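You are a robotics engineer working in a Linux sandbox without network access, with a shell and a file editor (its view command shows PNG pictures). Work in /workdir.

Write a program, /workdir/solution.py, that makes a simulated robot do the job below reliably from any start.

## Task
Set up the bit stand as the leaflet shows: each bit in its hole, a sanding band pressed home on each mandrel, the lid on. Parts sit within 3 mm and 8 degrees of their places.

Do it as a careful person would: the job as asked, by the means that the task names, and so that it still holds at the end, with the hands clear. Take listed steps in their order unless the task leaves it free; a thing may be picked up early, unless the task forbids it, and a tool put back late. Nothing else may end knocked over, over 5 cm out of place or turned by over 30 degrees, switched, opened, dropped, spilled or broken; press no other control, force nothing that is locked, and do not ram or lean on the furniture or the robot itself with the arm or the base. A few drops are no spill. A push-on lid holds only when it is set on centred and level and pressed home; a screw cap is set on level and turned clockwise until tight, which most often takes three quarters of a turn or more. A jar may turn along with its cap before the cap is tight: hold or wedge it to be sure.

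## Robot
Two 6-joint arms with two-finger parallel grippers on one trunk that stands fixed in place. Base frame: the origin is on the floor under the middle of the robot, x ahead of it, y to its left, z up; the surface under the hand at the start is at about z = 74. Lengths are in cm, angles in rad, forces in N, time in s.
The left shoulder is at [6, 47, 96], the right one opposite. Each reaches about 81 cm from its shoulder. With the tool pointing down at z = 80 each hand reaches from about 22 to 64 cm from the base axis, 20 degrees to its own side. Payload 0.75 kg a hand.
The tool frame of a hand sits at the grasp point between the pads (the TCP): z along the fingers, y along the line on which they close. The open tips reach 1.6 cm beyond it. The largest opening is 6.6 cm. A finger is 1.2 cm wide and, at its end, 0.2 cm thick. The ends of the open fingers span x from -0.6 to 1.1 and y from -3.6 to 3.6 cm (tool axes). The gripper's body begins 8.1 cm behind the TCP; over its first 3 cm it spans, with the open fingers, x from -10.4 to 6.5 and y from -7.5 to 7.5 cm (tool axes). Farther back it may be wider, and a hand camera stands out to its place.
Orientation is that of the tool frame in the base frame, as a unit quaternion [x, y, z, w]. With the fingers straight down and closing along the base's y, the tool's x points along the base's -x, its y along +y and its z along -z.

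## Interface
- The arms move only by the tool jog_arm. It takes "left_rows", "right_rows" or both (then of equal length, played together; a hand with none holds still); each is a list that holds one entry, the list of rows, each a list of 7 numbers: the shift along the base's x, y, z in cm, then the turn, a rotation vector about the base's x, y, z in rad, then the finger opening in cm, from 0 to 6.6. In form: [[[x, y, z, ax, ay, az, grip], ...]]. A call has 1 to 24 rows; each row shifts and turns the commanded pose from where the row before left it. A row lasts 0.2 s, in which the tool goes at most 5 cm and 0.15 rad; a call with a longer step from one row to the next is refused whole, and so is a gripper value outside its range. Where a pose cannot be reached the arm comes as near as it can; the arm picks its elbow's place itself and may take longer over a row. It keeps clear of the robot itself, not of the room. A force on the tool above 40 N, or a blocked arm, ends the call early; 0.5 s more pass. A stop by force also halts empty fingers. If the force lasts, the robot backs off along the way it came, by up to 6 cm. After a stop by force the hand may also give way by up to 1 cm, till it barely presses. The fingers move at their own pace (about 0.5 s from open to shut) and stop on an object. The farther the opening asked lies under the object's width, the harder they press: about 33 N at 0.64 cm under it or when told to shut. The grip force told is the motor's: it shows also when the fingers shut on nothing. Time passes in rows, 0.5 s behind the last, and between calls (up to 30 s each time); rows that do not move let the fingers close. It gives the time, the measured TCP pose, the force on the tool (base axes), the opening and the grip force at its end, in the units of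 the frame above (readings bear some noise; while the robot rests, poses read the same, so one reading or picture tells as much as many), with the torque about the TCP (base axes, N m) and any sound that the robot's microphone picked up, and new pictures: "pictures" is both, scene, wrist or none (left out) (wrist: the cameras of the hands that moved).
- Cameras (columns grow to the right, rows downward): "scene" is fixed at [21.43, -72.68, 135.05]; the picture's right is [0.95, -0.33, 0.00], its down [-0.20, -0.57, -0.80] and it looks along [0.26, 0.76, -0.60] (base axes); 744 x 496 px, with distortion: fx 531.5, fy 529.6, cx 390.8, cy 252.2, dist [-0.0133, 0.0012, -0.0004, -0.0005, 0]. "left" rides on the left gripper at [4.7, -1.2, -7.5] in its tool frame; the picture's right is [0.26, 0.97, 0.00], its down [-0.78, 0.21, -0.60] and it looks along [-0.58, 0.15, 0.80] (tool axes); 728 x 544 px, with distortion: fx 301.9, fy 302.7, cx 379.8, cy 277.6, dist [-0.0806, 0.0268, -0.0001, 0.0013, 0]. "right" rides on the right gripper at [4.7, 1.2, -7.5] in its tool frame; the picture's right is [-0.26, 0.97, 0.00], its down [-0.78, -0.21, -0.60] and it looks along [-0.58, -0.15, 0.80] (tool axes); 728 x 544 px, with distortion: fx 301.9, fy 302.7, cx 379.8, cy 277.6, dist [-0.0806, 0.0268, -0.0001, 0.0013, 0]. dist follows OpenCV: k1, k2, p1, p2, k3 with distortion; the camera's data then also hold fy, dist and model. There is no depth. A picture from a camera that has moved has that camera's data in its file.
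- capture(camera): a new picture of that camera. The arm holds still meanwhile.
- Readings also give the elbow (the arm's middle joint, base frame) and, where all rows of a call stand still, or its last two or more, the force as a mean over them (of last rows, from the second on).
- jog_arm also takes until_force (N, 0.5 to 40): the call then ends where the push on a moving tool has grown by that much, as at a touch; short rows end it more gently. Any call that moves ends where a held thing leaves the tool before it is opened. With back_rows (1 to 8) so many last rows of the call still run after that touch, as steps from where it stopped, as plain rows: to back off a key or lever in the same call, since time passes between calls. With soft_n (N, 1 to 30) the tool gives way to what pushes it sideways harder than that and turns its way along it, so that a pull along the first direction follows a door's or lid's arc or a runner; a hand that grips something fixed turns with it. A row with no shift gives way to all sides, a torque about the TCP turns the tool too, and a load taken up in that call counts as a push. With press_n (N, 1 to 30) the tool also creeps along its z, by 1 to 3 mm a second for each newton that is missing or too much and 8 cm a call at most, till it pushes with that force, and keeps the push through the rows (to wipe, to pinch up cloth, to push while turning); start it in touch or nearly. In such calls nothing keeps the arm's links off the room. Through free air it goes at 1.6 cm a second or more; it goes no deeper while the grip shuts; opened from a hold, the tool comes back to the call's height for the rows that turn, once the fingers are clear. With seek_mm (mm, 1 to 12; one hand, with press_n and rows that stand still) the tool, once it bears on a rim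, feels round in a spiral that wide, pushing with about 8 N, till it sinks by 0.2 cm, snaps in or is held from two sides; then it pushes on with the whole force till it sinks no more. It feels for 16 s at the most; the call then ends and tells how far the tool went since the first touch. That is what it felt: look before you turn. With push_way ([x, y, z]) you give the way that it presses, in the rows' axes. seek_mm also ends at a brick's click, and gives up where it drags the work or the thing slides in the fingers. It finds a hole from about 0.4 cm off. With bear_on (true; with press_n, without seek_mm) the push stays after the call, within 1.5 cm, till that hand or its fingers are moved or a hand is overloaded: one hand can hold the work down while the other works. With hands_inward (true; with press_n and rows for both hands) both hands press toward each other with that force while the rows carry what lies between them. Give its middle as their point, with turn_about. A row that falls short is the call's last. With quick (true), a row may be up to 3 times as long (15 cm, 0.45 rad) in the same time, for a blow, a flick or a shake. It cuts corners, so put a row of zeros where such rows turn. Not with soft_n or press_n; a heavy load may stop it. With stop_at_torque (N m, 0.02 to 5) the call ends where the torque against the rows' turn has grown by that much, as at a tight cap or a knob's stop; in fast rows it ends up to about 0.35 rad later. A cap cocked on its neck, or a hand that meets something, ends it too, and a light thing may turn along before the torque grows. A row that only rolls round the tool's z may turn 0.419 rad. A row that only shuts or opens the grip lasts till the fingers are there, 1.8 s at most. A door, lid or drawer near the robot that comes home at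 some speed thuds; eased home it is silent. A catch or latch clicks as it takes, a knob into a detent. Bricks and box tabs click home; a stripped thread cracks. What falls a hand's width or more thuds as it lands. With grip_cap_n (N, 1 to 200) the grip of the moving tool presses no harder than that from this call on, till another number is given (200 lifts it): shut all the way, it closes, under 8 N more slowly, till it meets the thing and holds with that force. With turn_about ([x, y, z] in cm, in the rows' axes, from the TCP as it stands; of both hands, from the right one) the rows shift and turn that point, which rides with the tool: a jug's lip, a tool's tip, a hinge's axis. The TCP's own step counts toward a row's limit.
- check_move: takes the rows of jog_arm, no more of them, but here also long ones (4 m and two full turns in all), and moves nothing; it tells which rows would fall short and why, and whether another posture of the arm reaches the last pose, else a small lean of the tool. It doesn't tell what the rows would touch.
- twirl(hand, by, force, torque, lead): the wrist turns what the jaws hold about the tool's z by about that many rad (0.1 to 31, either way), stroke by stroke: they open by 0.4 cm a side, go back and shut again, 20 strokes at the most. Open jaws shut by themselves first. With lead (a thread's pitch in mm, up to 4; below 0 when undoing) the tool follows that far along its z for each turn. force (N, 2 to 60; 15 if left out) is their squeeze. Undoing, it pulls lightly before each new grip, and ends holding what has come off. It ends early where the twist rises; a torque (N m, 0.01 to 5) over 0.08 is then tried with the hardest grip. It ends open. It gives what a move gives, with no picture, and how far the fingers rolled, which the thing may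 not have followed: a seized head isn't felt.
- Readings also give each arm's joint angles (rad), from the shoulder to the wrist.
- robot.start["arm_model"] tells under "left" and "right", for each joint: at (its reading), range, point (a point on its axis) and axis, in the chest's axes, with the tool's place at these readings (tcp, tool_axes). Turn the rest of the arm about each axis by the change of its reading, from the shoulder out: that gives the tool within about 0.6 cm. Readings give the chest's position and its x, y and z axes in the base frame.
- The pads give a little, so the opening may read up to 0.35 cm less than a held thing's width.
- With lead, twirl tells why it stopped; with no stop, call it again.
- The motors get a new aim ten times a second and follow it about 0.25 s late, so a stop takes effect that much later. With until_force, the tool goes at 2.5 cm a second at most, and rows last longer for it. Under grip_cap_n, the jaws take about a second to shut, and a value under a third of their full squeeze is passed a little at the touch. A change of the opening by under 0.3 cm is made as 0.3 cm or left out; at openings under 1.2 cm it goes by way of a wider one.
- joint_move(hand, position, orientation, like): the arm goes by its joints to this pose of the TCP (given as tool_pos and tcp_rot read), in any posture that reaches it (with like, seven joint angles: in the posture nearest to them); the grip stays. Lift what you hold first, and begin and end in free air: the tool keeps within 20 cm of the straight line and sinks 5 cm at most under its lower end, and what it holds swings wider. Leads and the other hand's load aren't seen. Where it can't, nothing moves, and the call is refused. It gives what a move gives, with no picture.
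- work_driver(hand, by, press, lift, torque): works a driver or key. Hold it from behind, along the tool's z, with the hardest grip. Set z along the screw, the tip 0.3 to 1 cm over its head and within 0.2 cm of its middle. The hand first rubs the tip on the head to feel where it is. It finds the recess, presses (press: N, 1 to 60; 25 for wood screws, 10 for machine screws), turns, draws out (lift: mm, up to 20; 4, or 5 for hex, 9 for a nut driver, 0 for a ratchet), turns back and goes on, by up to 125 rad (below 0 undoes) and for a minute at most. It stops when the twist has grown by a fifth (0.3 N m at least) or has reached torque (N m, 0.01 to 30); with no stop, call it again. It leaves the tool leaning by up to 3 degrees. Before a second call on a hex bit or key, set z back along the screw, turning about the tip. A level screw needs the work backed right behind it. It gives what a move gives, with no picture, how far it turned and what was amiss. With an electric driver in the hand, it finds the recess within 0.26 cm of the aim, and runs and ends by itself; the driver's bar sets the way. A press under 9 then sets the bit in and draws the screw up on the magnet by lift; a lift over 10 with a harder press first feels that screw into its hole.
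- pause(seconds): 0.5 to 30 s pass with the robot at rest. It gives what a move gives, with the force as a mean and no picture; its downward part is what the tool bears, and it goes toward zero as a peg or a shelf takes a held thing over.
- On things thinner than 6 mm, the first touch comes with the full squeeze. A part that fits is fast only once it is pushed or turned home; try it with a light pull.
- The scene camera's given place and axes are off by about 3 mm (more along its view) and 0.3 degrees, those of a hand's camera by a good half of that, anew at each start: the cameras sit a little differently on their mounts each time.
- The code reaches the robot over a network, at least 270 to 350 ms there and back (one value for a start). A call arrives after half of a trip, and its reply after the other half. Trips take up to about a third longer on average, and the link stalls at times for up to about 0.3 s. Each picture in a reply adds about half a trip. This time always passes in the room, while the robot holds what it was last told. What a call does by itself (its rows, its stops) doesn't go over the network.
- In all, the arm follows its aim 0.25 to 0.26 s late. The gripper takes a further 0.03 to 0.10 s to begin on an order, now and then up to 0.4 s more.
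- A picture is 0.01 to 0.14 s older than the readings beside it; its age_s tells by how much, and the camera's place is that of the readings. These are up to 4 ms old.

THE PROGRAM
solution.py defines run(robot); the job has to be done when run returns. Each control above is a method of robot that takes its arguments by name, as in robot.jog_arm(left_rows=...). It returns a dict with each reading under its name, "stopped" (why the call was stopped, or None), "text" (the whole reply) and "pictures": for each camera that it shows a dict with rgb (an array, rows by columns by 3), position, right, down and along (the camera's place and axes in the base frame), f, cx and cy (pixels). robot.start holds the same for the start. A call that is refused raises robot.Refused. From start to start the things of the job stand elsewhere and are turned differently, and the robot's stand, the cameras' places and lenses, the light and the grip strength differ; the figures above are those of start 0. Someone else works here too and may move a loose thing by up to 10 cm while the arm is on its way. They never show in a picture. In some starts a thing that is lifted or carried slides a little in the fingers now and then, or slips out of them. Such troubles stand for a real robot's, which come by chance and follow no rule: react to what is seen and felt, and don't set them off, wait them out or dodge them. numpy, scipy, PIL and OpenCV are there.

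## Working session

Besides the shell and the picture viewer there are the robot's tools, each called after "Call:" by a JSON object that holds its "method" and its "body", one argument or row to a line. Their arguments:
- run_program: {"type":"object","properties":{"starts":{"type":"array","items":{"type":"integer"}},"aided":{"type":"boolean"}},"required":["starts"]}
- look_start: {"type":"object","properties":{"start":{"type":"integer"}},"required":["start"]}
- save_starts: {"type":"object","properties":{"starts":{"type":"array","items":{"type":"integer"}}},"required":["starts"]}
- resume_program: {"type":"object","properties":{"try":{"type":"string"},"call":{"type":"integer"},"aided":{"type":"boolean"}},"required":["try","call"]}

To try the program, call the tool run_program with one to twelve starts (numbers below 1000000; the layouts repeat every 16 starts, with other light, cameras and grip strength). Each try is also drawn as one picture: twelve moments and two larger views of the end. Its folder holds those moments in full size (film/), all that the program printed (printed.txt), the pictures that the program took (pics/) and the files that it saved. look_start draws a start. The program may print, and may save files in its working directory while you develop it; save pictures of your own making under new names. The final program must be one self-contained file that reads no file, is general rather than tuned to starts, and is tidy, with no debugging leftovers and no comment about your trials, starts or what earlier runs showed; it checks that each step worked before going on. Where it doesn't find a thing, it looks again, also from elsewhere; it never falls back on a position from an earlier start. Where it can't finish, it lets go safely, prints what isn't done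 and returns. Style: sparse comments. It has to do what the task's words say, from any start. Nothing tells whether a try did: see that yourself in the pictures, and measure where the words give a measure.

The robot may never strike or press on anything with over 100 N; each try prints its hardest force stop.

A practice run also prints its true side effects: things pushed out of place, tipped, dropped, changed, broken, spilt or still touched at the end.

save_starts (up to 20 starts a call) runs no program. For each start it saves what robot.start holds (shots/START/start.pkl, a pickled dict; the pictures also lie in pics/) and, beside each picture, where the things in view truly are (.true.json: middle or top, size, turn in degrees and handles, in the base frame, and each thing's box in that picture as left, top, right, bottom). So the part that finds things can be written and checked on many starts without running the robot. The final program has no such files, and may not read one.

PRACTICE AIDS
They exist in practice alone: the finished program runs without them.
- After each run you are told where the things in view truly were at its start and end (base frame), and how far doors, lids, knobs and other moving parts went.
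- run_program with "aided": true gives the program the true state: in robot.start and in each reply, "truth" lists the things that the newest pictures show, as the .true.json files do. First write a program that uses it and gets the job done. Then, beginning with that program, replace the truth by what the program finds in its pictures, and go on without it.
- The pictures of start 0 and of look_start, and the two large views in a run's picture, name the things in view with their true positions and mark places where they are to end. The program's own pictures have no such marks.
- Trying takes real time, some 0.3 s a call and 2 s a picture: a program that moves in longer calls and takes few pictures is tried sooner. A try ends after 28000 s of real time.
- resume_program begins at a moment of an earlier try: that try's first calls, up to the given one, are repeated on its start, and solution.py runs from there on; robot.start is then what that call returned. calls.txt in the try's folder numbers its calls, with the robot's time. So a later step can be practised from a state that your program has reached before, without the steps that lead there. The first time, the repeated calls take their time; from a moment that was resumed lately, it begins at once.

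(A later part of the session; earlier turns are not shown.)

```bash
cd /workdir; cat > solution.py <<'EOF'
import numpy as np, os, sys, pickle
from scipy.spatial.transform import Rotation as Rot

def run(robot):
    print(os.getcwd(), sys.path, os.path.exists('/workdir/shots'), [a for a in dir(robot) if not a.startswith('_')])
    st = {'r': robot.start}
    T = {t['name']: t for t in robot.start['truth']} if isinstance(robot.start['truth'], list) else robot.start['truth']
    print(T.keys())
    def pose(h):
        return np.array(st['r'][h + '_tool_pos']), Rot.from_quat(st['r'][h + '_tcp_rot'])
    DOWN = Rot.from_quat([0, 1, 0, 0])
    def go(h, p, R, grip=6.6, pics=None):
        p0, R0 = pose(h)
        d = np.array(p) - p0; w = (R * R0.inv()).as_rotvec()
        n = int(max(np.linalg.norm(d) / 3, np.linalg.norm(w) / 0.12)) + 1
        rows = [[*(d / n), *(w / n), grip]] * n
        while rows:
            kw = {h + '_rows': [[list(map(float, r)) for r in rows[:24]]]}
            rows = rows[24:]
            if pics and not rows: kw['pictures'] = pics
            st['r'] = robot.jog_arm(**kw)
        p1, R1 = pose(h)
        print(h, 'want', np.round(p, 2), 'err', np.round(p1 - p, 2), np.round(np.degrees((R1 * R.inv()).as_rotvec()), 2), st['r']['stopped'], st['r'][h + '_contact_force'], st['r']['time_s'])
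    def ori(yaw, pitch=0):
        return Rot.from_euler('z', yaw, degrees=True) * Rot.from_euler('y', pitch, degrees=True) * DOWN
    go('right', [35, -25, 100], ori(0))
    go('left', [58, 14, 92], ori(-15, -15), pics='both')
    print(st['r']['text'])
    go('left', [62, 9, 91], ori(-15, -15), pics='wrist')
    go('left', [62, -2, 90], ori(-15, -15), pics='wrist')
    go('left', [65, -3, 85], ori(-15, -15), pics='wrist')
    go('left', [62, 3, 96], ori(-15, -15), pics='wrist')
    go('left', [62, -4, 97], ori(-15, -15), pics='wrist')
    go('left', [50.9, 5.3, 88], ori(0), pics='wrist')
    go('left', [50.9, 5.3, 81], ori(0), pics='wrist')
    go('left', [50.9, 5.3, 81], ori(0), pics='wrist')
    go('left', [50.9, 5.3, 81], ori(0), grip=1.0, pics='wrist')
    go('left', [50.9, 5.3, 88], ori(0))
    go('left', [50.8, 26.6, 88], ori(0), pics='wrist')
    go('left', [50.8, 26.6, 82], ori(0), pics='wrist')
    go('left', [49.4, 28.9, 81.5], ori(0), pics='wrist')
    go('left', [49.4, 28.9, 90], ori(0))
    go('right', [44.5, -7.6, 90], ori(0), pics='wrist')
    go('right', [44.5, -7.6, 77.5], ori(0), pics='wrist')
    go('right', [44.5, -7.6, 90], ori(0))
    go('right', [50, -22, 88], ori(0), pics='wrist')
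    go('right', [43, -25, 88], ori(0))
    go('right', [43, -25, 79], ori(0), pics='both')
    print(st['r'].keys(), st['r']['truth'][:2])
EOF
```

```text
(no output)
```

Call:
{"method": "run_program", "body": {
  "starts": [3],
  "aided": true
}}

```text
start 3: the program ran to its end; ended at 38 s after 22 calls; force stops 0; side effects: none; picture: runs/003_start3/film.png
truly, at the start (base frame, cm): bit stand base middle [50.9, 5.3, 75.3], turned -91.0 degrees; ceramic flame bit middle [52.2, 24.4, 77.1], turned -106.0 degrees; carbide barrel bit middle [50.4, 32.4, 77.0], turned -106.0 degrees; silicone polisher bit middle [47.4, 22.0, 77.2], turned -106.0 degrees; nylon brush bit middle [53.2, 27.9, 77.1], turned -106.0 degrees; band mandrel middle [49.4, 28.9, 77.0], turned -106.0 degrees; band mandrel middle [48.4, 25.4, 77.0], turned -106.0 degrees; band mandrel middle [54.2, 31.3, 77.0], turned -106.0 degrees; band mandrel middle [51.3, 20.9, 77.0], turned -106.0 degrees; bit stand lid middle [53.9, -20.9, 77.7], turned 61.0 degrees; brown sanding band middle [55.2, -40.5, 74.4], turned 70.0 degrees; yellow sanding band middle [41.3, 0.1, 74.4], turned -133.0 degrees; pink sanding band middle [44.5, -7.6, 74.4], turned -68.0 degrees; blue sanding band middle [50.3, -36.0, 74.4], turned 80.0 degrees; band board middle [50.1, -25.3, 74.6], turned -95.0 degrees; bit board middle [50.8, 26.6, 75.2], turned -106.0 degrees
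truly, at the end (base frame, cm): bit stand base middle [50.9, 5.3, 75.3], turned -91.0 degrees; ceramic flame bit middle [52.2, 24.4, 77.1], turned -106.0 degrees; carbide barrel bit middle [50.4, 32.4, 77.0], turned -106.0 degrees; silicone polisher bit middle [47.4, 22.0, 77.1], turned -106.0 degrees; nylon brush bit middle [53.2, 27.9, 77.1], turned -106.0 degrees; band mandrel middle [49.4, 29.0, 77.0], turned -106.0 degrees; band mandrel middle [48.3, 25.6, 77.0], turned -105.0 degrees; band mandrel middle [54.2, 31.3, 77.0], turned -106.0 degrees; band mandrel middle [51.2, 20.9, 77.0], turned -106.0 degrees; bit stand lid middle [53.9, -20.9, 77.7], turned 61.0 degrees; brown sanding band middle [55.2, -40.5, 74.4], turned 70.0 degrees; yellow sanding band middle [41.3, 0.1, 74.4], turned -133.0 degrees; pink sanding band middle [44.5, -7.6, 74.4], turned -68.0 degrees; band board middle [50.1, -25.3, 74.6], turned -95.0 degrees; bit board middle [50.8, 26.7, 75.2], turned -106.0 degrees; bit stand leaflet middle [74.5, 0.1, 87.3], turned -89.0 degrees
41] [-0.4   0.44 -0.02] None [-3.2, 2.7, 0.3] 7.3
left want [65 -3 85] err [-5.64 15.35  6.26] [-0.4   0.44 -0.02] None [-2.8, 2.2, 0.9] 8.5
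left want [62  3 96] err [-2.7   9.25 -4.72] [-0.27  0.43 -0.12] None [-0.9, 1.5, 0.9] 9.6
left want [62 -4 97] err [-2.73 16.14 -5.69] [-0.27  0.31 -0.23] None [-0.5, 0.3, 0.7] 10.8
left want [50.9  5.3 88. ] err [7.49 6.31 1.89] [ -1.61 -12.78 -14.28] None [3.1, -1.8, -2.0] 12.0
left want [50.9  5.3 81. ] err [1.65 1.87 2.95] [-0.11 -4.47 -3.55] None [1.9, -2.7, 0.3] 14.0
left want [50.9  5.3 81. ] err [1.37 1.87 2.24] [ 0.   -3.67 -2.75] None [-3.0, 2.9, -0.3] 15.3
left want [50.9  5.3 81. ] err [1.16 1.51 2.57] [-0.46 -3.55 -2.06] None [-3.3, 3.6, 0.7] 17.0
left want [50.9  5.3 88. ] err [ 0.9   1.53 -4.81] [-0.11 -2.86 -1.95] None [3.3, -2.4, -1.0] 18.7
left want [50.8 26.6 88. ] err [ 0.16 -0.27  0.26] [-0.34  0.23  0.11] None [8.4, -3.7, -1.3] 21.1
left want [50.8 26.6 82. ] err [ 0.04 -0.17  1.46] [-0.8  -1.15  0.  ] None [1.2, -1.3, 2.2] 22.7
left want [49.4 28.9 81.5] err [-0.44 -0.15 -1.1 ] [ 0.34  1.15 -0.11] None [7.6, -3.5, -1.4] 24.1
left want [49.4 28.9 90. ] err [-0.07  0.43 -0.72] [0.34 1.03 0.  ] None [-0.3, 0.0, -3.2] 25.9
right want [44.5 -7.6 90. ] err [-0.19 -0.34  0.03] [0.11 0.   0.  ] None [-6.8, -7.6, -1.6] 28.4
right want [44.5 -7.6 77.5] err [0.23 0.1  0.37] [ 0.34 -0.34 -0.23] None [1.1, 1.0, 2.5] 30.3
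right want [44.5 -7.6 90. ] err [-0.34 -0.23 -2.06] [-1.26  1.26  0.11] None [0.6, 0.0, -4.1] 32.3
right want [ 50 -22  88] err [0.12 0.45 0.76] [ 0.34  0.11 -0.23] None [9.2, 4.5, -1.0] 34.3
right want [ 43 -25  88] err [ 0.25 -0.13  0.42] [ 0.57 -0.46  0.46] None [5.1, 3.2, -0.6] 35.9
right want [ 43 -25  79] err [-0.09  0.06  1.06] [ 0.92 -1.26 -0.34] None [1.3, 1.0, 2.0] 37.5
dict_keys(['stopped', 'text', 'time_s', 'left_tool_pos', 'left_tcp_rot', 'left_contact_force', 'left_ft_torque', 'left_grip_width', 'left_grasp_force', 'left_joint angles', 'left_elbow', 'right_tool_pos', 'right_tcp_rot', 'right_contact_force', 'right_ft_torque', 'right_grip_width', 'right_grasp_force', 'right_joint angles', 'right_elbow', "right joints allow a turn about the tool's z of", 'chest position', 'chest axes', 'truth', 'pictures']) [{'name': 'bit stand base', 'centre': [50.9, 5.3, 75.3], 'size': [16.0, 9.2, 2.6], 'yaw': -91.0, 'tilt': 0, 'foot_top_z': [74.0, 76.6]}, {'name': 'ceramic flame bit', 'centre': [52.2, 24.4, 77.1], 'size': [0.6, 0.6, 4.2], 'yaw': -106.0, 'tilt': 0, 'foot_top_z': [75.0, 79.2]}]
```

```bash
cd /workdir; head -c 5000 runs/003_start3/printed.txt; ls runs/003_start3 runs/003_start3/pics; cat runs/003_start3/calls.txt | cut -c1-200 | head -12
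```

```text
dict_keys(['bit stand base', 'ceramic flame bit', 'carbide barrel bit', 'silicone polisher bit', 'nylon brush bit', 'band mandrel', 'bit stand lid', 'brown sanding band', 'yellow sanding band', 'pink sanding band', 'blue sanding band', 'band board', 'bit board'])
right want [ 35 -25 100] err [ 0.2   0.13 -0.06] [-0.11  0.34 -0.23] None [5.9, 3.7, 1.9] 1.7
left want [58 14 92] err [-0.31  0.06 -0.33] [-0.37  0.68 -0.01] None [-9.7, 6.0, -1.3] 4.5
time_s: 4.5
left_tool_pos: [57.69, 14.06, 91.67]
left_tcp_rot: [0.129, 0.984, -0.021, 0.124]
left_contact_force: [-9.7, 6.0, -1.3]
left_ft_torque: [-0.05, 0.0, 0.0]
left_grip_width: 6.59
left_grasp_force: 0.1
left_joint angles: [0.59, 0.853, 0.0, 0.726, -0.073, 1.323, 0.339]
left_elbow: [28.0, 32.2, 111.22]
right_tool_pos: [35.15, -24.91, 99.9]
right_tcp_rot: [0.001, 1.0, -0.001, -0.003]
right_contact_force: [4.4, 3.6, 1.3]
right_ft_torque: [-0.07, 0.12, 0.01]
right_grip_width: 6.59
right_grasp_force: 0.0
right_joint angles: [0.648, 0.044, 0.0, 1.723, 0.002, 1.382, 0.649]
right_elbow: [11.8, -42.59, 125.7]
left joints allow a turn about the tool's z of: [3.316, -2.618]
chest position: [0.01, 0.0, 96.0]
chest axes: [[1.0, 0.0, 0.0], [0.0, 1.0, 0.0], [0.0, 0.0, 1.0]]
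left want [62  9 91] err [-2.67  3.5   0.39] [-0.37  0.56 -0.13] None [-4.1, 3.3, 0.3] 6.1
left want [62 -2 90] err [-2.63 14.48  1.41] [-0.4   0.44 -0.02] None [-3.2, 2.7, 0.3] 7.3
left want [65 -3 85] err [-5.64 15.35  6.26] [-0.4   0.44 -0.02] None [-2.8, 2.2, 0.9] 8.5
left want [62  3 96] err [-2.7   9.25 -4.72] [-0.27  0.43 -0.12] None [-0.9, 1.5, 0.9] 9.6
left want [62 -4 97] err [-2.73 16.14 -5.69] [-0.27  0.31 -0.23] None [-0.5, 0.3, 0.7] 10.8
left want [50.9  5.3 88. ] err [7.49 6.31 1.89] [ -1.61 -12.78 -14.28] None [3.1, -1.8, -2.0] 12.0
left want [50.9  5.3 81. ] err [1.65 1.87 2.95] [-0.11 -4.47 -3.55] None [1.9, -2.7, 0.3] 14.0
left want [50.9  5.3 81. ] err [1.37 1.87 2.24] [ 0.   -3.67 -2.75] None [-3.0, 2.9, -0.3] 15.3
left want [50.9  5.3 81. ] err [1.16 1.51 2.57] [-0.46 -3.55 -2.06] None [-3.3, 3.6, 0.7] 17.0
left want [50.9  5.3 88. ] err [ 0.9   1.53 -4.81] [-0.11 -2.86 -1.95] None [3.3, -2.4, -1.0] 18.7
left want [50.8 26.6 88. ] err [ 0.16 -0.27  0.26] [-0.34  0.23  0.11] None [8.4, -3.7, -1.3] 21.1
left want [50.8 26.6 82. ] err [ 0.04 -0.17  1.46] [-0.8  -1.15  0.  ] None [1.2, -1.3, 2.2] 22.7
left want [49.4 28.9 81.5] err [-0.44 -0.15 -1.1 ] [ 0.34  1.15 -0.11] None [7.6, -3.5, -1.4] 24.1
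left want [49.4 28.9 90. ] err [-0.07  0.43 -0.72] [0.34 1.03 0.  ] None [-0.3, 0.0, -3.2] 25.9
right want [44.5 -7.6 90. ] err [-0.19 -0.34  0.03] [0.11 0.   0.  ] None [-6.8, -7.6, -1.6] 28.4
right want [44.5 -7.6 77.5] err [0.23 0.1  0.37] [ 0.34 -0.34 -0.23] None [1.1, 1.0, 2.5] 30.3
right want [44.5 -7.6 90. ] err [-0.34 -0.23 -2.06] [-1.26  1.26  0.11] None [0.6, 0.0, -4.1] 32.3
right want [ 50 -22  88] err [0.12 0.45 0.76] [ 0.34  0.11 -0.23] None [9.2, 4.5, -1.0] 34.3
right want [ 43 -25  88] err [ 0.25 -0.13  0.42] [ 0.57 -0.46  0.46] None [5.1, 3.2, -0.6] 35.9
right want [ 43 -25  79] err [-0.09  0.06  1.06] [ 0.92 -1.26 -0.34] None [1.3, 1.0, 2.0] 37.5
dict_keys(['stopped', 'text', 'time_s', 'left_tool_pos', 'left_tcp_rot', 'left_contact_force', 'left_ft_torque', 'left_grip_width', 'left_grasp_force', 'left_joint angles', 'left_elbow', 'right_tool_pos', 'right_tcp_rot', 'right_contact_force', 'right_ft_torque', 'right_grip_width', 'right_grasp_force', 'right_joint angles', 'right_elbow', "right joints allow a turn about the tool's z of", 'chest position', 'chest axes', 'truth', 'pictures']) [{'name': 'bit stand base', 'centre': [50.9, 5.3, 75.3], 'size': [16.0, 9.2, 2.6], 'yaw': -91.0, 'tilt': 0, 'foot_top_z': [74.0, 76.6]}, {'name': 'ceramic flame bit', 'centre': [52.2, 24.4, 77.1], 'size': [0.6, 0.6, 4.2], 'yaw': -106.0, 'tilt': 0, 'foot_top_z': [75.0, 79.2]}]
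runs/003_start3:
calls.txt
film
film.png
pics
printed.txt
solution.py

runs/003_start3/pics:
000_left.json
000_left.png
000_right.json
000_right.png
000_scene.json
000_scene.png
002_left.json
002_left.png
002_scene.json
002_scene.png
003_left.json
003_left.png
004_left.json
004_left.png
005_left.json
005_left.png
006_left.json
006_left.png
008_left.json
008_left.png
009_left.json
009_left.png
010_left.json
010_left.png
011_left.json
011_left.png
013_left.json
013_left.png
015_left.json
015_left.png
017_left.json
017_left.png
018_left.json
018_left.png
020_right.json
020_right.png
022_right.json
022_right.png
024_right.json
024_right.png
027_right.json
027_right.png
027_scene.json
027_scene.png
1 1.7 s jog_arm
2 4.5 s jog_arm
3 6.1 s jog_arm
4 7.3 s jog_arm
5 8.5 s jog_arm
6 9.6 s jog_arm
7 10.8 s jog_arm
8 12.0 s jog_arm
9 14.0 s jog_arm
10 15.3 s jog_arm
11 17.0 s jog_arm
12 18.7 s jog_arm
```

View /workdir/runs/003_start3/film.png

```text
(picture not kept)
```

```bash
cd /workdir; cat > mont.py <<'EOF'
import cv2, numpy as np, sys
def mont(files, out, cols=2, crop=None, scale=1, rot=False, label=True):
    ims=[]
    for f in files:
        im=cv2.imread(f) if isinstance(f,str) else f
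        if crop: im=im[crop[1]:crop[3],crop[0]:crop[2]]
        if rot: im=im[::-1,::-1]
        im=cv2.resize(im,None,fx=scale,fy=scale,interpolation=cv2.INTER_CUBIC if scale>=1 else cv2.INTER_AREA)
        if label and isinstance(f,str): cv2.putText(im,f.split('/')[-1][:-4],(3,14),0,0.45,(0,255,255),1)
        ims.append(im)
    h=max(i.shape[0] for i in ims); w=max(i.shape[1] for i in ims)
    rows=(len(ims)+cols-1)//cols
    M=np.zeros((rows*h,cols*w,3),np.uint8)
    for k,im in enumerate(ims):
        M[k//cols*h:k//cols*h+im.shape[0],k%cols*w:k%cols*w+im.shape[1]]=im
    cv2.imwrite(out,M)
EOF
python3 -c "
from mont import *
d='runs/003_start3/pics/'
mont([d+x+'.png' for x in ['003_left','010_left','011_left','015_left']],'v/a.png')
mont([d+x+'.png' for x in ['017_left','018_left','020_right','022_right']],'v/b.png')
mont(['shots/4/pics/000_scene.png'],'v/c.png',crop=(400,80,700,370),scale=4)
"
```

```text
(no output)
```

View /workdir/v/a.png

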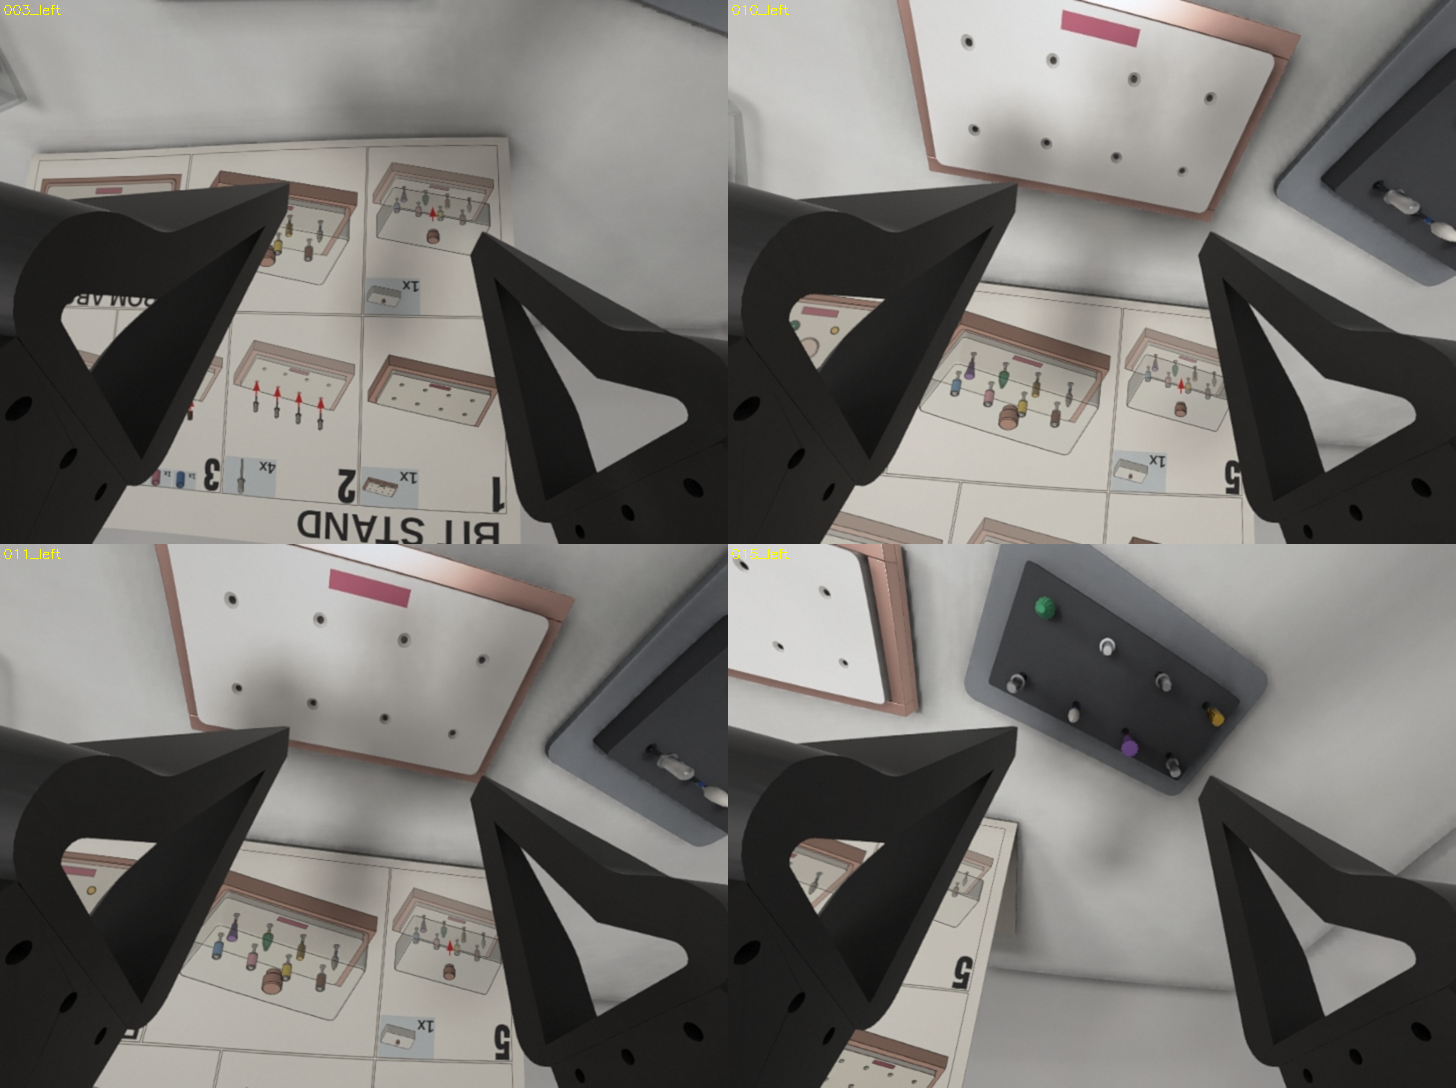

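View /workdir/v/b.png

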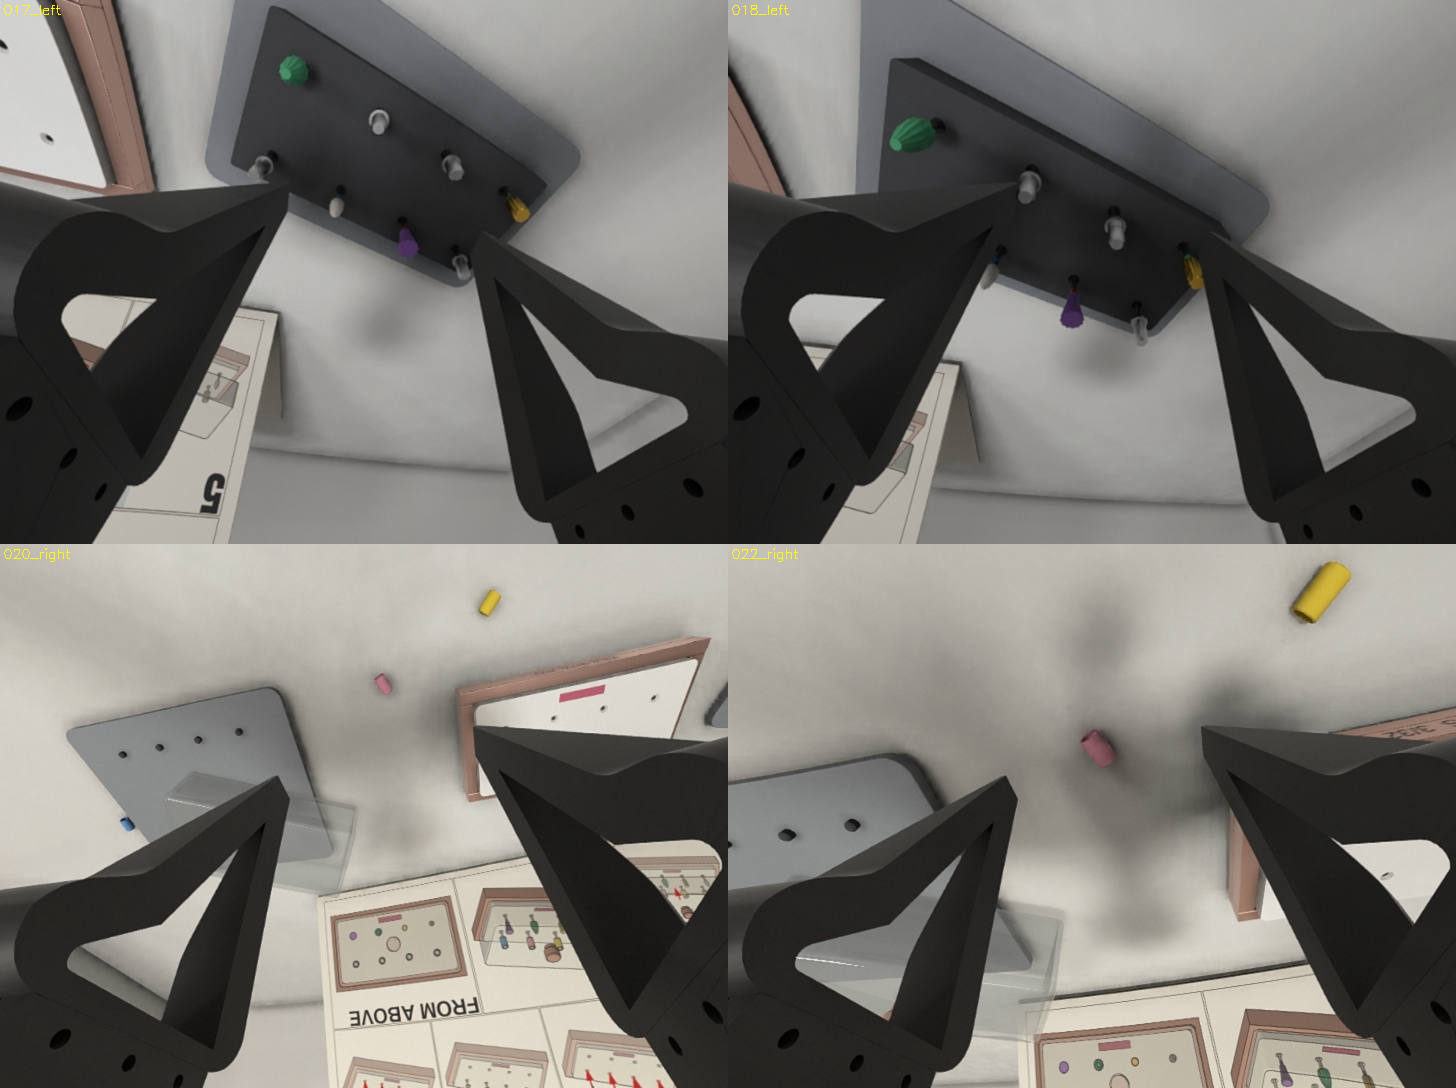

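```bash
cd /workdir; python3 -c "
from mont import *
d='runs/003_start3/pics/'
a=cv2.imread(d+'011_left.png')[300:500,160:520][::-1,::-1]
b=cv2.imread(d+'020_right.png')[330:500,310:600][::-1,::-1]
c=cv2.imread('shots/4/pics/000_scene.png')[90:360,410:680]
e=cv2.imread('shots/6/pics/000_scene.png')[0:230,70:430]
mont([a,b,c,e],'v/a.png',scale=2.2)
"
```

```text
(no output)
```

View /workdir/v/a.png

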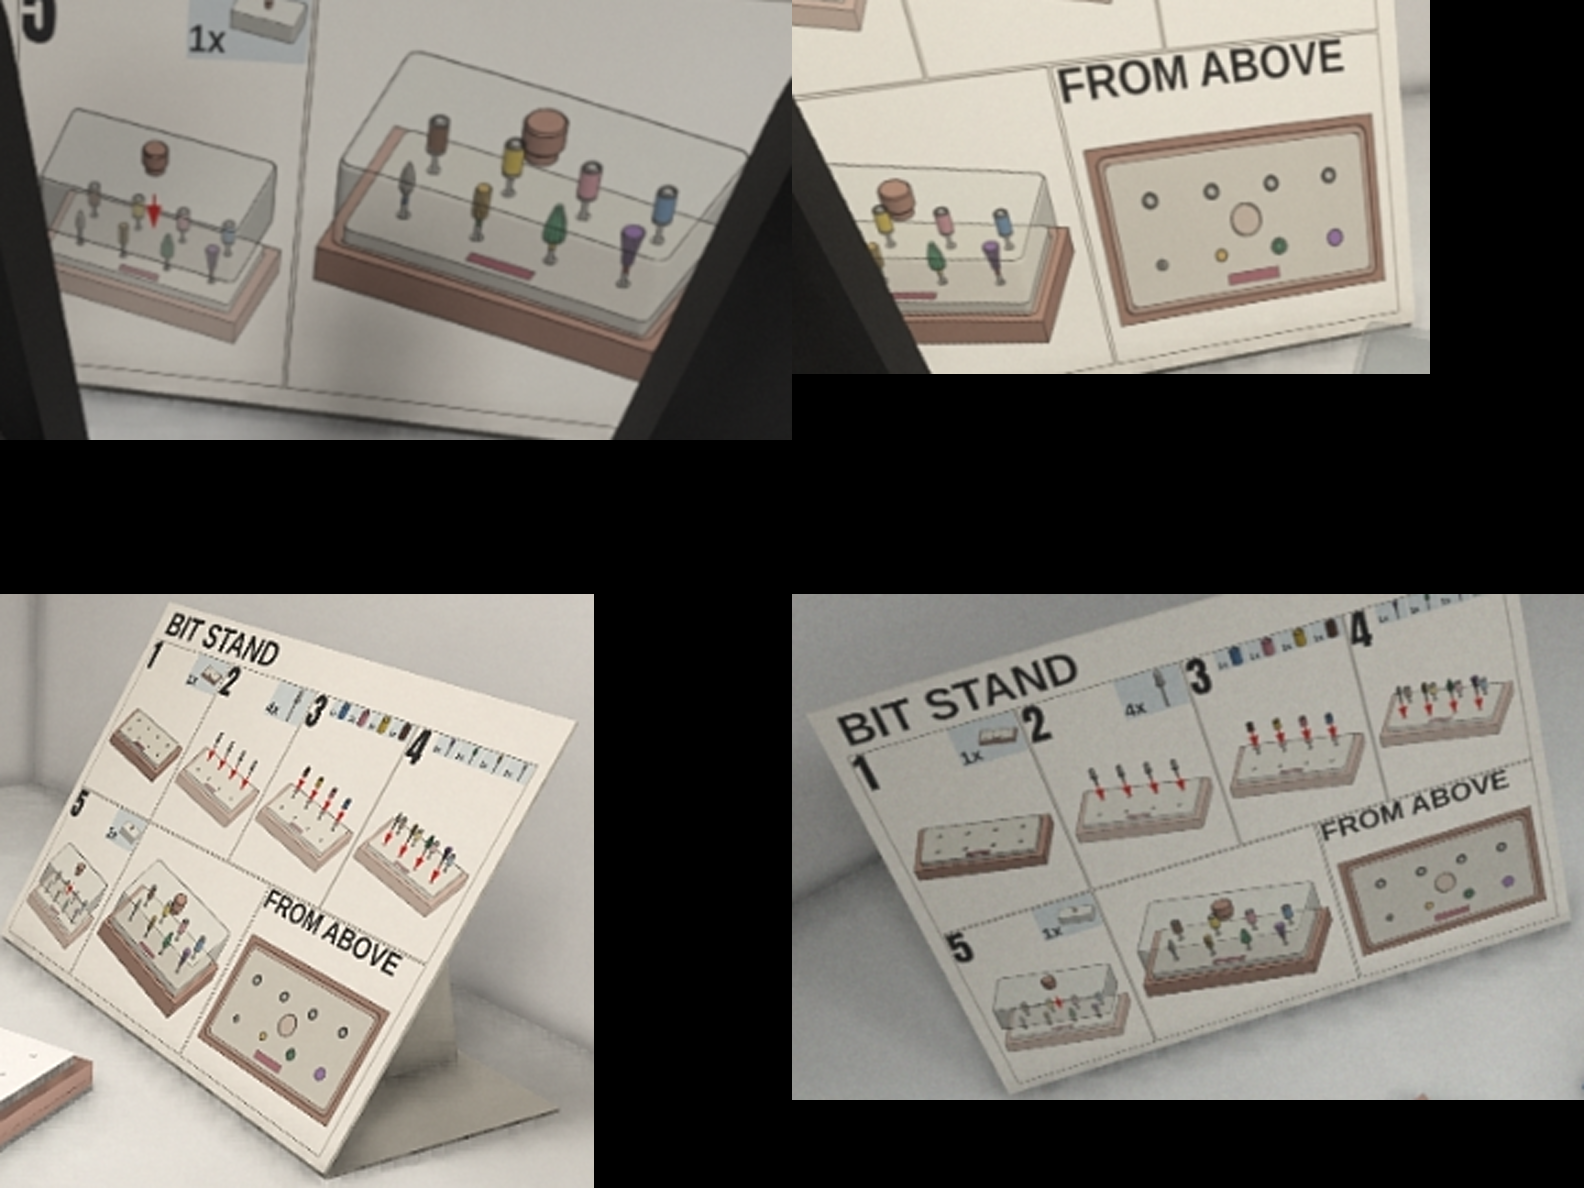

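```bash
cd /workdir; cat > t1.py <<'EOF'
import pickle, numpy as np
from scipy.spatial.transform import Rotation as Rot
np.set_printoptions(precision=3,suppress=True,linewidth=200)
for s in [0,7,10]:
  d=pickle.load(open(f'shots/{s}/start.pkl','rb'))
  for h in ['left','right']:
    m=d['arm_model'][h]
    R=np.eye(3);t=np.zeros(3);P=[];A=[]
    for i in [0,1,3,4,5,6]:
        a=np.array(m['axis'][i]);a/=np.linalg.norm(a);p=np.array(m['point'][i])
        P.append(R@p+t);A.append(R@a)
        Ri=Rot.from_rotvec(a*(0-m['at'][i])).as_matrix()
        t=t+R@(p-Ri@p);R=R@Ri
    print(s,h,np.array(P).ravel());print('   ',np.array(A).ravel().round(2));print('   ',R@m['tcp']+t,(R@np.array(m['tool_axes']).T).T.ravel())
EOF
python3 t1.py; python3 -c "
from mont import *
d='runs/003_start3/pics/'
a=cv2.imread(d+'013_left.png')[100:400,200:600]
b=cv2.resize(cv2.imread(d+'011_left.png')[170:270,628:728],None,fx=4,fy=4,interpolation=cv2.INTER_CUBIC)
c=cv2.resize(cv2.imread(d+'018_left.png')[150:350,250:500],None,fx=2,fy=2,interpolation=cv2.INTER_CUBIC)
mont([a,b,c],'v/a.png',scale=1.1,cols=3)
"
```

```text
0 left [ 6.    47.    -4.81   6.    47.     0.    11.956 46.995 30.002 11.958 46.994 50.002 11.954 46.996 59.998 11.955 46.998 70.469]
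    [ 0.  0. -1. -0.  1.  0. -0.  1. -0.  0.  0. -1. -0.  1.  0.  0. -0. -1.]
    [11.942 46.993 79.97 ] [ 1.    -0.001  0.001  0.001  1.    -0.    -0.001  0.     1.   ]
0 right [  6.    -47.     -4.8     6.    -47.      0.     11.954 -46.999  29.995  11.957 -46.997  49.998  11.954 -46.999  59.995  11.954 -47.001  70.466]
    [ 0.  0.  1. -0.  1.  0. -0.  1.  0.  0.  0.  1. -0.  1. -0.  0.  0.  1.]
    [ 11.944 -46.994  79.967] [ 1.     0.001  0.001 -0.001  1.    -0.    -0.001  0.     1.   ]
7 left [ 6.    47.    -4.8    6.    47.    -0.    11.956 47.006 30.    11.957 47.002 50.004 11.954 47.    59.994 11.944 46.997 70.465]
    [ 0.  0. -1. -0.  1.  0. -0.  1. -0.  0.  0. -1. -0.  1. -0. -0.  0. -1.]
    [11.941 46.996 79.967] [ 1.    -0.001  0.001  0.001  1.     0.    -0.001 -0.     1.   ]
7 right [  6.    -47.     -4.8     6.    -47.      0.     11.953 -47.     29.994  11.948 -47.005  49.999  11.95  -46.996  60.001  11.952 -46.996  70.473]
    [ 0.  0.  1. -0.  1.  0. -0.  1. -0. -0. -0.  1. -0.  1.  0. -0. -0.  1.]
    [ 11.943 -46.994  79.974] [ 1.     0.001  0.001 -0.001  1.     0.    -0.001 -0.     1.   ]
10 left [ 6.    47.    -4.8    6.    47.     0.    11.956 47.001 29.999 11.956 47.004 50.001 11.952 47.001 59.998 11.947 47.002 70.469]
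    [ 0.  0. -1. -0.  1.  0. -0.  1.  0.  0.  0. -1.  0.  1. -0.  0. -0. -1.]
    [11.946 47.    79.971] [ 1.    -0.001  0.001  0.001  1.    -0.    -0.001  0.     1.   ]
10 right [  6.    -47.     -4.8     6.    -47.      0.     11.952 -46.994  30.004  11.952 -47.003  50.007  11.952 -47.003  60.005  11.955 -47.002  70.487]
    [ 0.  0.  1.  0.  1.  0.  0.  1. -0. -0.  0.  1.  0.  1.  0. -0.  0.  1.]
    [ 11.948 -46.998  79.978] [ 1.     0.001  0.001 -0.001  1.    -0.    -0.001  0.     1.   ]
```

View /workdir/v/a.png

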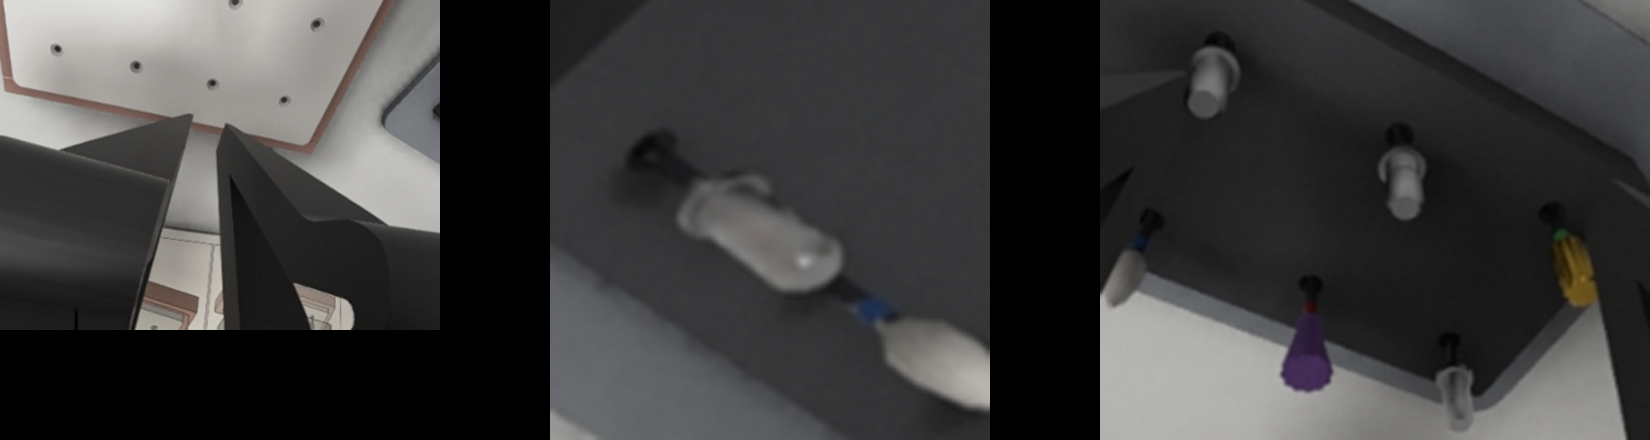

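```bash
cd /workdir; cat > kin.py <<'EOF'
import numpy as np
from scipy.spatial.transform import Rotation as Rot
def rz(a): c,s=np.cos(a),np.sin(a); return np.array([[c,-s,0],[s,c,0],[0,0,1.]])
def ry(a): c,s=np.cos(a),np.sin(a); return np.array([[c,0,s],[0,1.,0],[-s,0,c]])
def rx(a): c,s=np.cos(a),np.sin(a); return np.array([[1.,0,0],[0,c,-s],[0,s,c]])
UP=np.array([5.955,0,30.]); L2=30.; LT=19.972
L1=np.linalg.norm(UP); A1=np.arctan2(UP[0],UP[2])
LO=np.array([-3.054,-1.815,0.035,-3.054,-1.83,-3.054]); HI=np.array([3.054,1.2217,3.106,3.054,2.199,3.054])
class Kin:
    def __init__(s,h,chest=(0,0,96)):
        s.s=-1 if h=='left' else 1
        s.S=np.array([6,-47*s.s,0])+np.array(chest)
    def fk(s,q,jac=False):
        R1=rz(s.s*q[0]); R2=R1@ry(q[1]); E=s.S+R2@UP; R3=R2@ry(q[2]); W=E+R3[:,2]*L2
        R4=R3@rz(s.s*q[3]); R5=R4@ry(q[4]); R=R5@rz(s.s*q[5]); p=W+R[:,2]*LT
        if not jac: return p,R
        ax=np.array([[0,0,s.s],R1[:,1],R1[:,1],s.s*R3[:,2],R4[:,1],s.s*R[:,2]]); pt=np.array([s.S,s.S,E,W,W,W])
        return p,R,np.vstack([np.cross(ax,p-pt).T,ax.T])
    def ik(s,p,R):
        d=p-R[:,2]*LT-s.S; r=np.hypot(d[0],d[1]); D=np.linalg.norm(d)
        c=(D*D-L1*L1-L2*L2)/(2*L1*L2)
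        if abs(c)>1: return None
        e=np.arccos(c); a=np.arctan2(d[1],d[0])
        q2=np.arctan2(r,d[2])-np.arctan2(L2*np.sin(e),L1+L2*np.cos(e))-A1; q3=e+A1
        M=(rz(a)@ry(q2+q3)).T@R
        return np.array([s.s*a,q2,q3,s.s*np.arctan2(M[1,2],M[0,2]),np.arccos(np.clip(M[2,2],-1,1)),s.s*np.arctan2(M[2,1],-M[2,0])])
def ori(az,tilt,flip=False):
    R=rz(np.radians(az))@ry(np.pi-np.radians(tilt))
    return R@rz(np.pi) if flip else R
EOF
cat > dev.py <<'EOF'
import numpy as np, pickle
from kin import *
class Log:
    def __init__(s,robot): s.r=robot; s.log=[('start',{},robot.start,None)]; s.start=robot.start; s.Refused=robot.Refused; s.tag=None
    def __getattr__(s,n):
        def f(**kw):
            r=getattr(s.r,n)(**kw); s.log.append((n,kw,r,s.tag)); return r
        return f
    def save(s): pickle.dump(s.log,open('log.pkl','wb'))
class Arm:
    def __init__(s,robot,h):
        s.robot=robot; s.h=h; s.k=Kin(h,robot.start['chest position']); s.r=robot.start
        s.p=np.array(s.r[h+'_tool_pos']); s.R=Rot.from_quat(s.r[h+'_tcp_rot']).as_matrix(); s.grip=6.6
        s.qc=s.k.ik(s.p,s.R)
    def q(s): return np.delete(s.r[s.h+'_joint angles'],2)
    def path(s,qs,tag=None,**kw):
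        rows=[]
        for q in qs:
            p,R=s.k.fk(q); rows.append([*map(float,p-s.p),*map(float,Rot.from_matrix(R@s.R.T).as_rotvec()),s.grip]); s.p,s.R=p,R
        s.qc=np.array(qs[-1]); s.robot.tag=(s.h,s.qc.copy(),tag)
        while rows:
            k=dict(kw) if len(rows)<=24 else {}
            s.r=s.robot.jog_arm(**{s.h+'_rows':[rows[:24]]},**k); rows=rows[24:]
            if s.r['stopped']: print('STOP',s.r['stopped'])
        return s.r
    def goq(s,q,n=None,**kw):
        p,R=s.k.fk(q)
        n=n or int(max(np.linalg.norm(p-s.p)/2.5,np.linalg.norm(Rot.from_matrix(R@s.R.T).as_rotvec())/0.1,np.abs(q-s.qc).max()/0.1))+1
        return s.path([s.qc+(q-s.qc)*(i+1)/n for i in range(n)],**kw)
    def go(s,p,R,**kw): return s.goq(s.k.ik(np.array(p,float),R),**kw)
EOF
cat > solution.py <<'EOF'
import sys; sys.path.append('/workdir')
from dev import *
np.set_printoptions(precision=4,suppress=True,linewidth=200)
def run(robot):
    robot=Log(robot)
    L=Arm(robot,'left'); Rr=Arm(robot,'right')
    print(L.qc,L.q(),Rr.qc,Rr.q())
    Rr.go([35,-30,100],ori(0,0))
    L.go([51.5,4.5,83],ori(-43,33),pictures='wrist')
    q0=L.qc.copy()
    for j in range(6):
        for d in [0.005,0.01,0.015,0.02,0.03,0.04,0.042,0.044,0.046,0.03,0.02,0.01,0,-0.01,-0.02,-0.03,-0.032,-0.034,0]:
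            q=q0.copy(); q[j]+=d*(0.6 if j in(1,2) else 1.5 if j>2 else 1)
            L.goq(q,tag=('j',j,d),**({'pictures':'wrist'} if d in (0.046,-0.034) else {}))
    robot.pause(seconds=3)
    robot.pause(seconds=10)
    robot.save()
EOF
```

```text
(no output)
```

Call:
{"method": "run_program", "body": {
  "starts": [3],
  "aided": true
}}

```text
start 3: the program ran to its end; ended at 141 s after 118 calls; force stops 0; side effects: none; picture: runs/004_start3/film.png
truly, at the start (base frame, cm): bit stand base middle [50.9, 5.3, 75.3], turned -91.0 degrees; ceramic flame bit middle [52.2, 24.4, 77.1], turned -106.0 degrees; carbide barrel bit middle [50.4, 32.4, 77.0], turned -106.0 degrees; silicone polisher bit middle [47.4, 22.0, 77.2], turned -106.0 degrees; nylon brush bit middle [53.2, 27.9, 77.1], turned -106.0 degrees; band mandrel middle [49.4, 28.9, 77.0], turned -106.0 degrees; band mandrel middle [48.4, 25.4, 77.0], turned -106.0 degrees; band mandrel middle [54.2, 31.3, 77.0], turned -106.0 degrees; band mandrel middle [51.3, 20.9, 77.0], turned -106.0 degrees; bit stand lid middle [53.9, -20.9, 77.7], turned 61.0 degrees; brown sanding band middle [55.2, -40.5, 74.4], turned 70.0 degrees; yellow sanding band middle [41.3, 0.1, 74.4], turned -133.0 degrees; pink sanding band middle [44.5, -7.6, 74.4], turned -68.0 degrees; blue sanding band middle [50.3, -36.0, 74.4], turned 80.0 degrees; band board middle [50.1, -25.3, 74.6], turned -95.0 degrees; bit board middle [50.8, 26.6, 75.2], turned -106.0 degrees
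truly, at the end (base frame, cm): bit stand base middle [56.5, 1.9, 75.3], turned -82.0 degrees; ceramic flame bit middle [52.2, 24.4, 77.1], turned -106.0 degrees; carbide barrel bit middle [50.4, 32.4, 77.0], turned -106.0 degrees; nylon brush bit middle [53.2, 27.9, 77.1], turned -106.0 degrees; band mandrel middle [49.4, 28.9, 77.0], turned -106.0 degrees; band mandrel middle [48.4, 25.4, 77.0], turned -106.0 degrees; band mandrel middle [54.2, 31.3, 77.0], turned -106.0 degrees; band mandrel middle [51.3, 20.9, 77.0], turned -106.0 degrees; bit stand lid middle [53.9, -20.9, 77.7], turned 61.0 degrees; brown sanding band middle [55.2, -40.5, 74.4], turned 70.0 degrees; yellow sanding band middle [41.3, 0.1, 74.4], turned -133.0 degrees; pink sanding band middle [44.5, -7.6, 74.4], turned -68.0 degrees; blue sanding band middle [50.3, -36.0, 74.4], turned 80.0 degrees; bit stand leaflet middle [74.5, 0.1, 87.3], turned -89.0 degrees; bit board middle [50.8, 26.6, 75.2], turned -106.0 degrees; band board middle [50.1, -25.3, 74.6], turned -95.0 degrees
[0.6959 0.0762 1.4195 0.     1.6615 0.6939] [0.696 0.077 1.417 0.    1.665 0.693] [0.9209 0.3578 1.3522 0.0007 1.4471 0.9168] [0.92  0.358 1.351 0.    1.449 0.916]
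```

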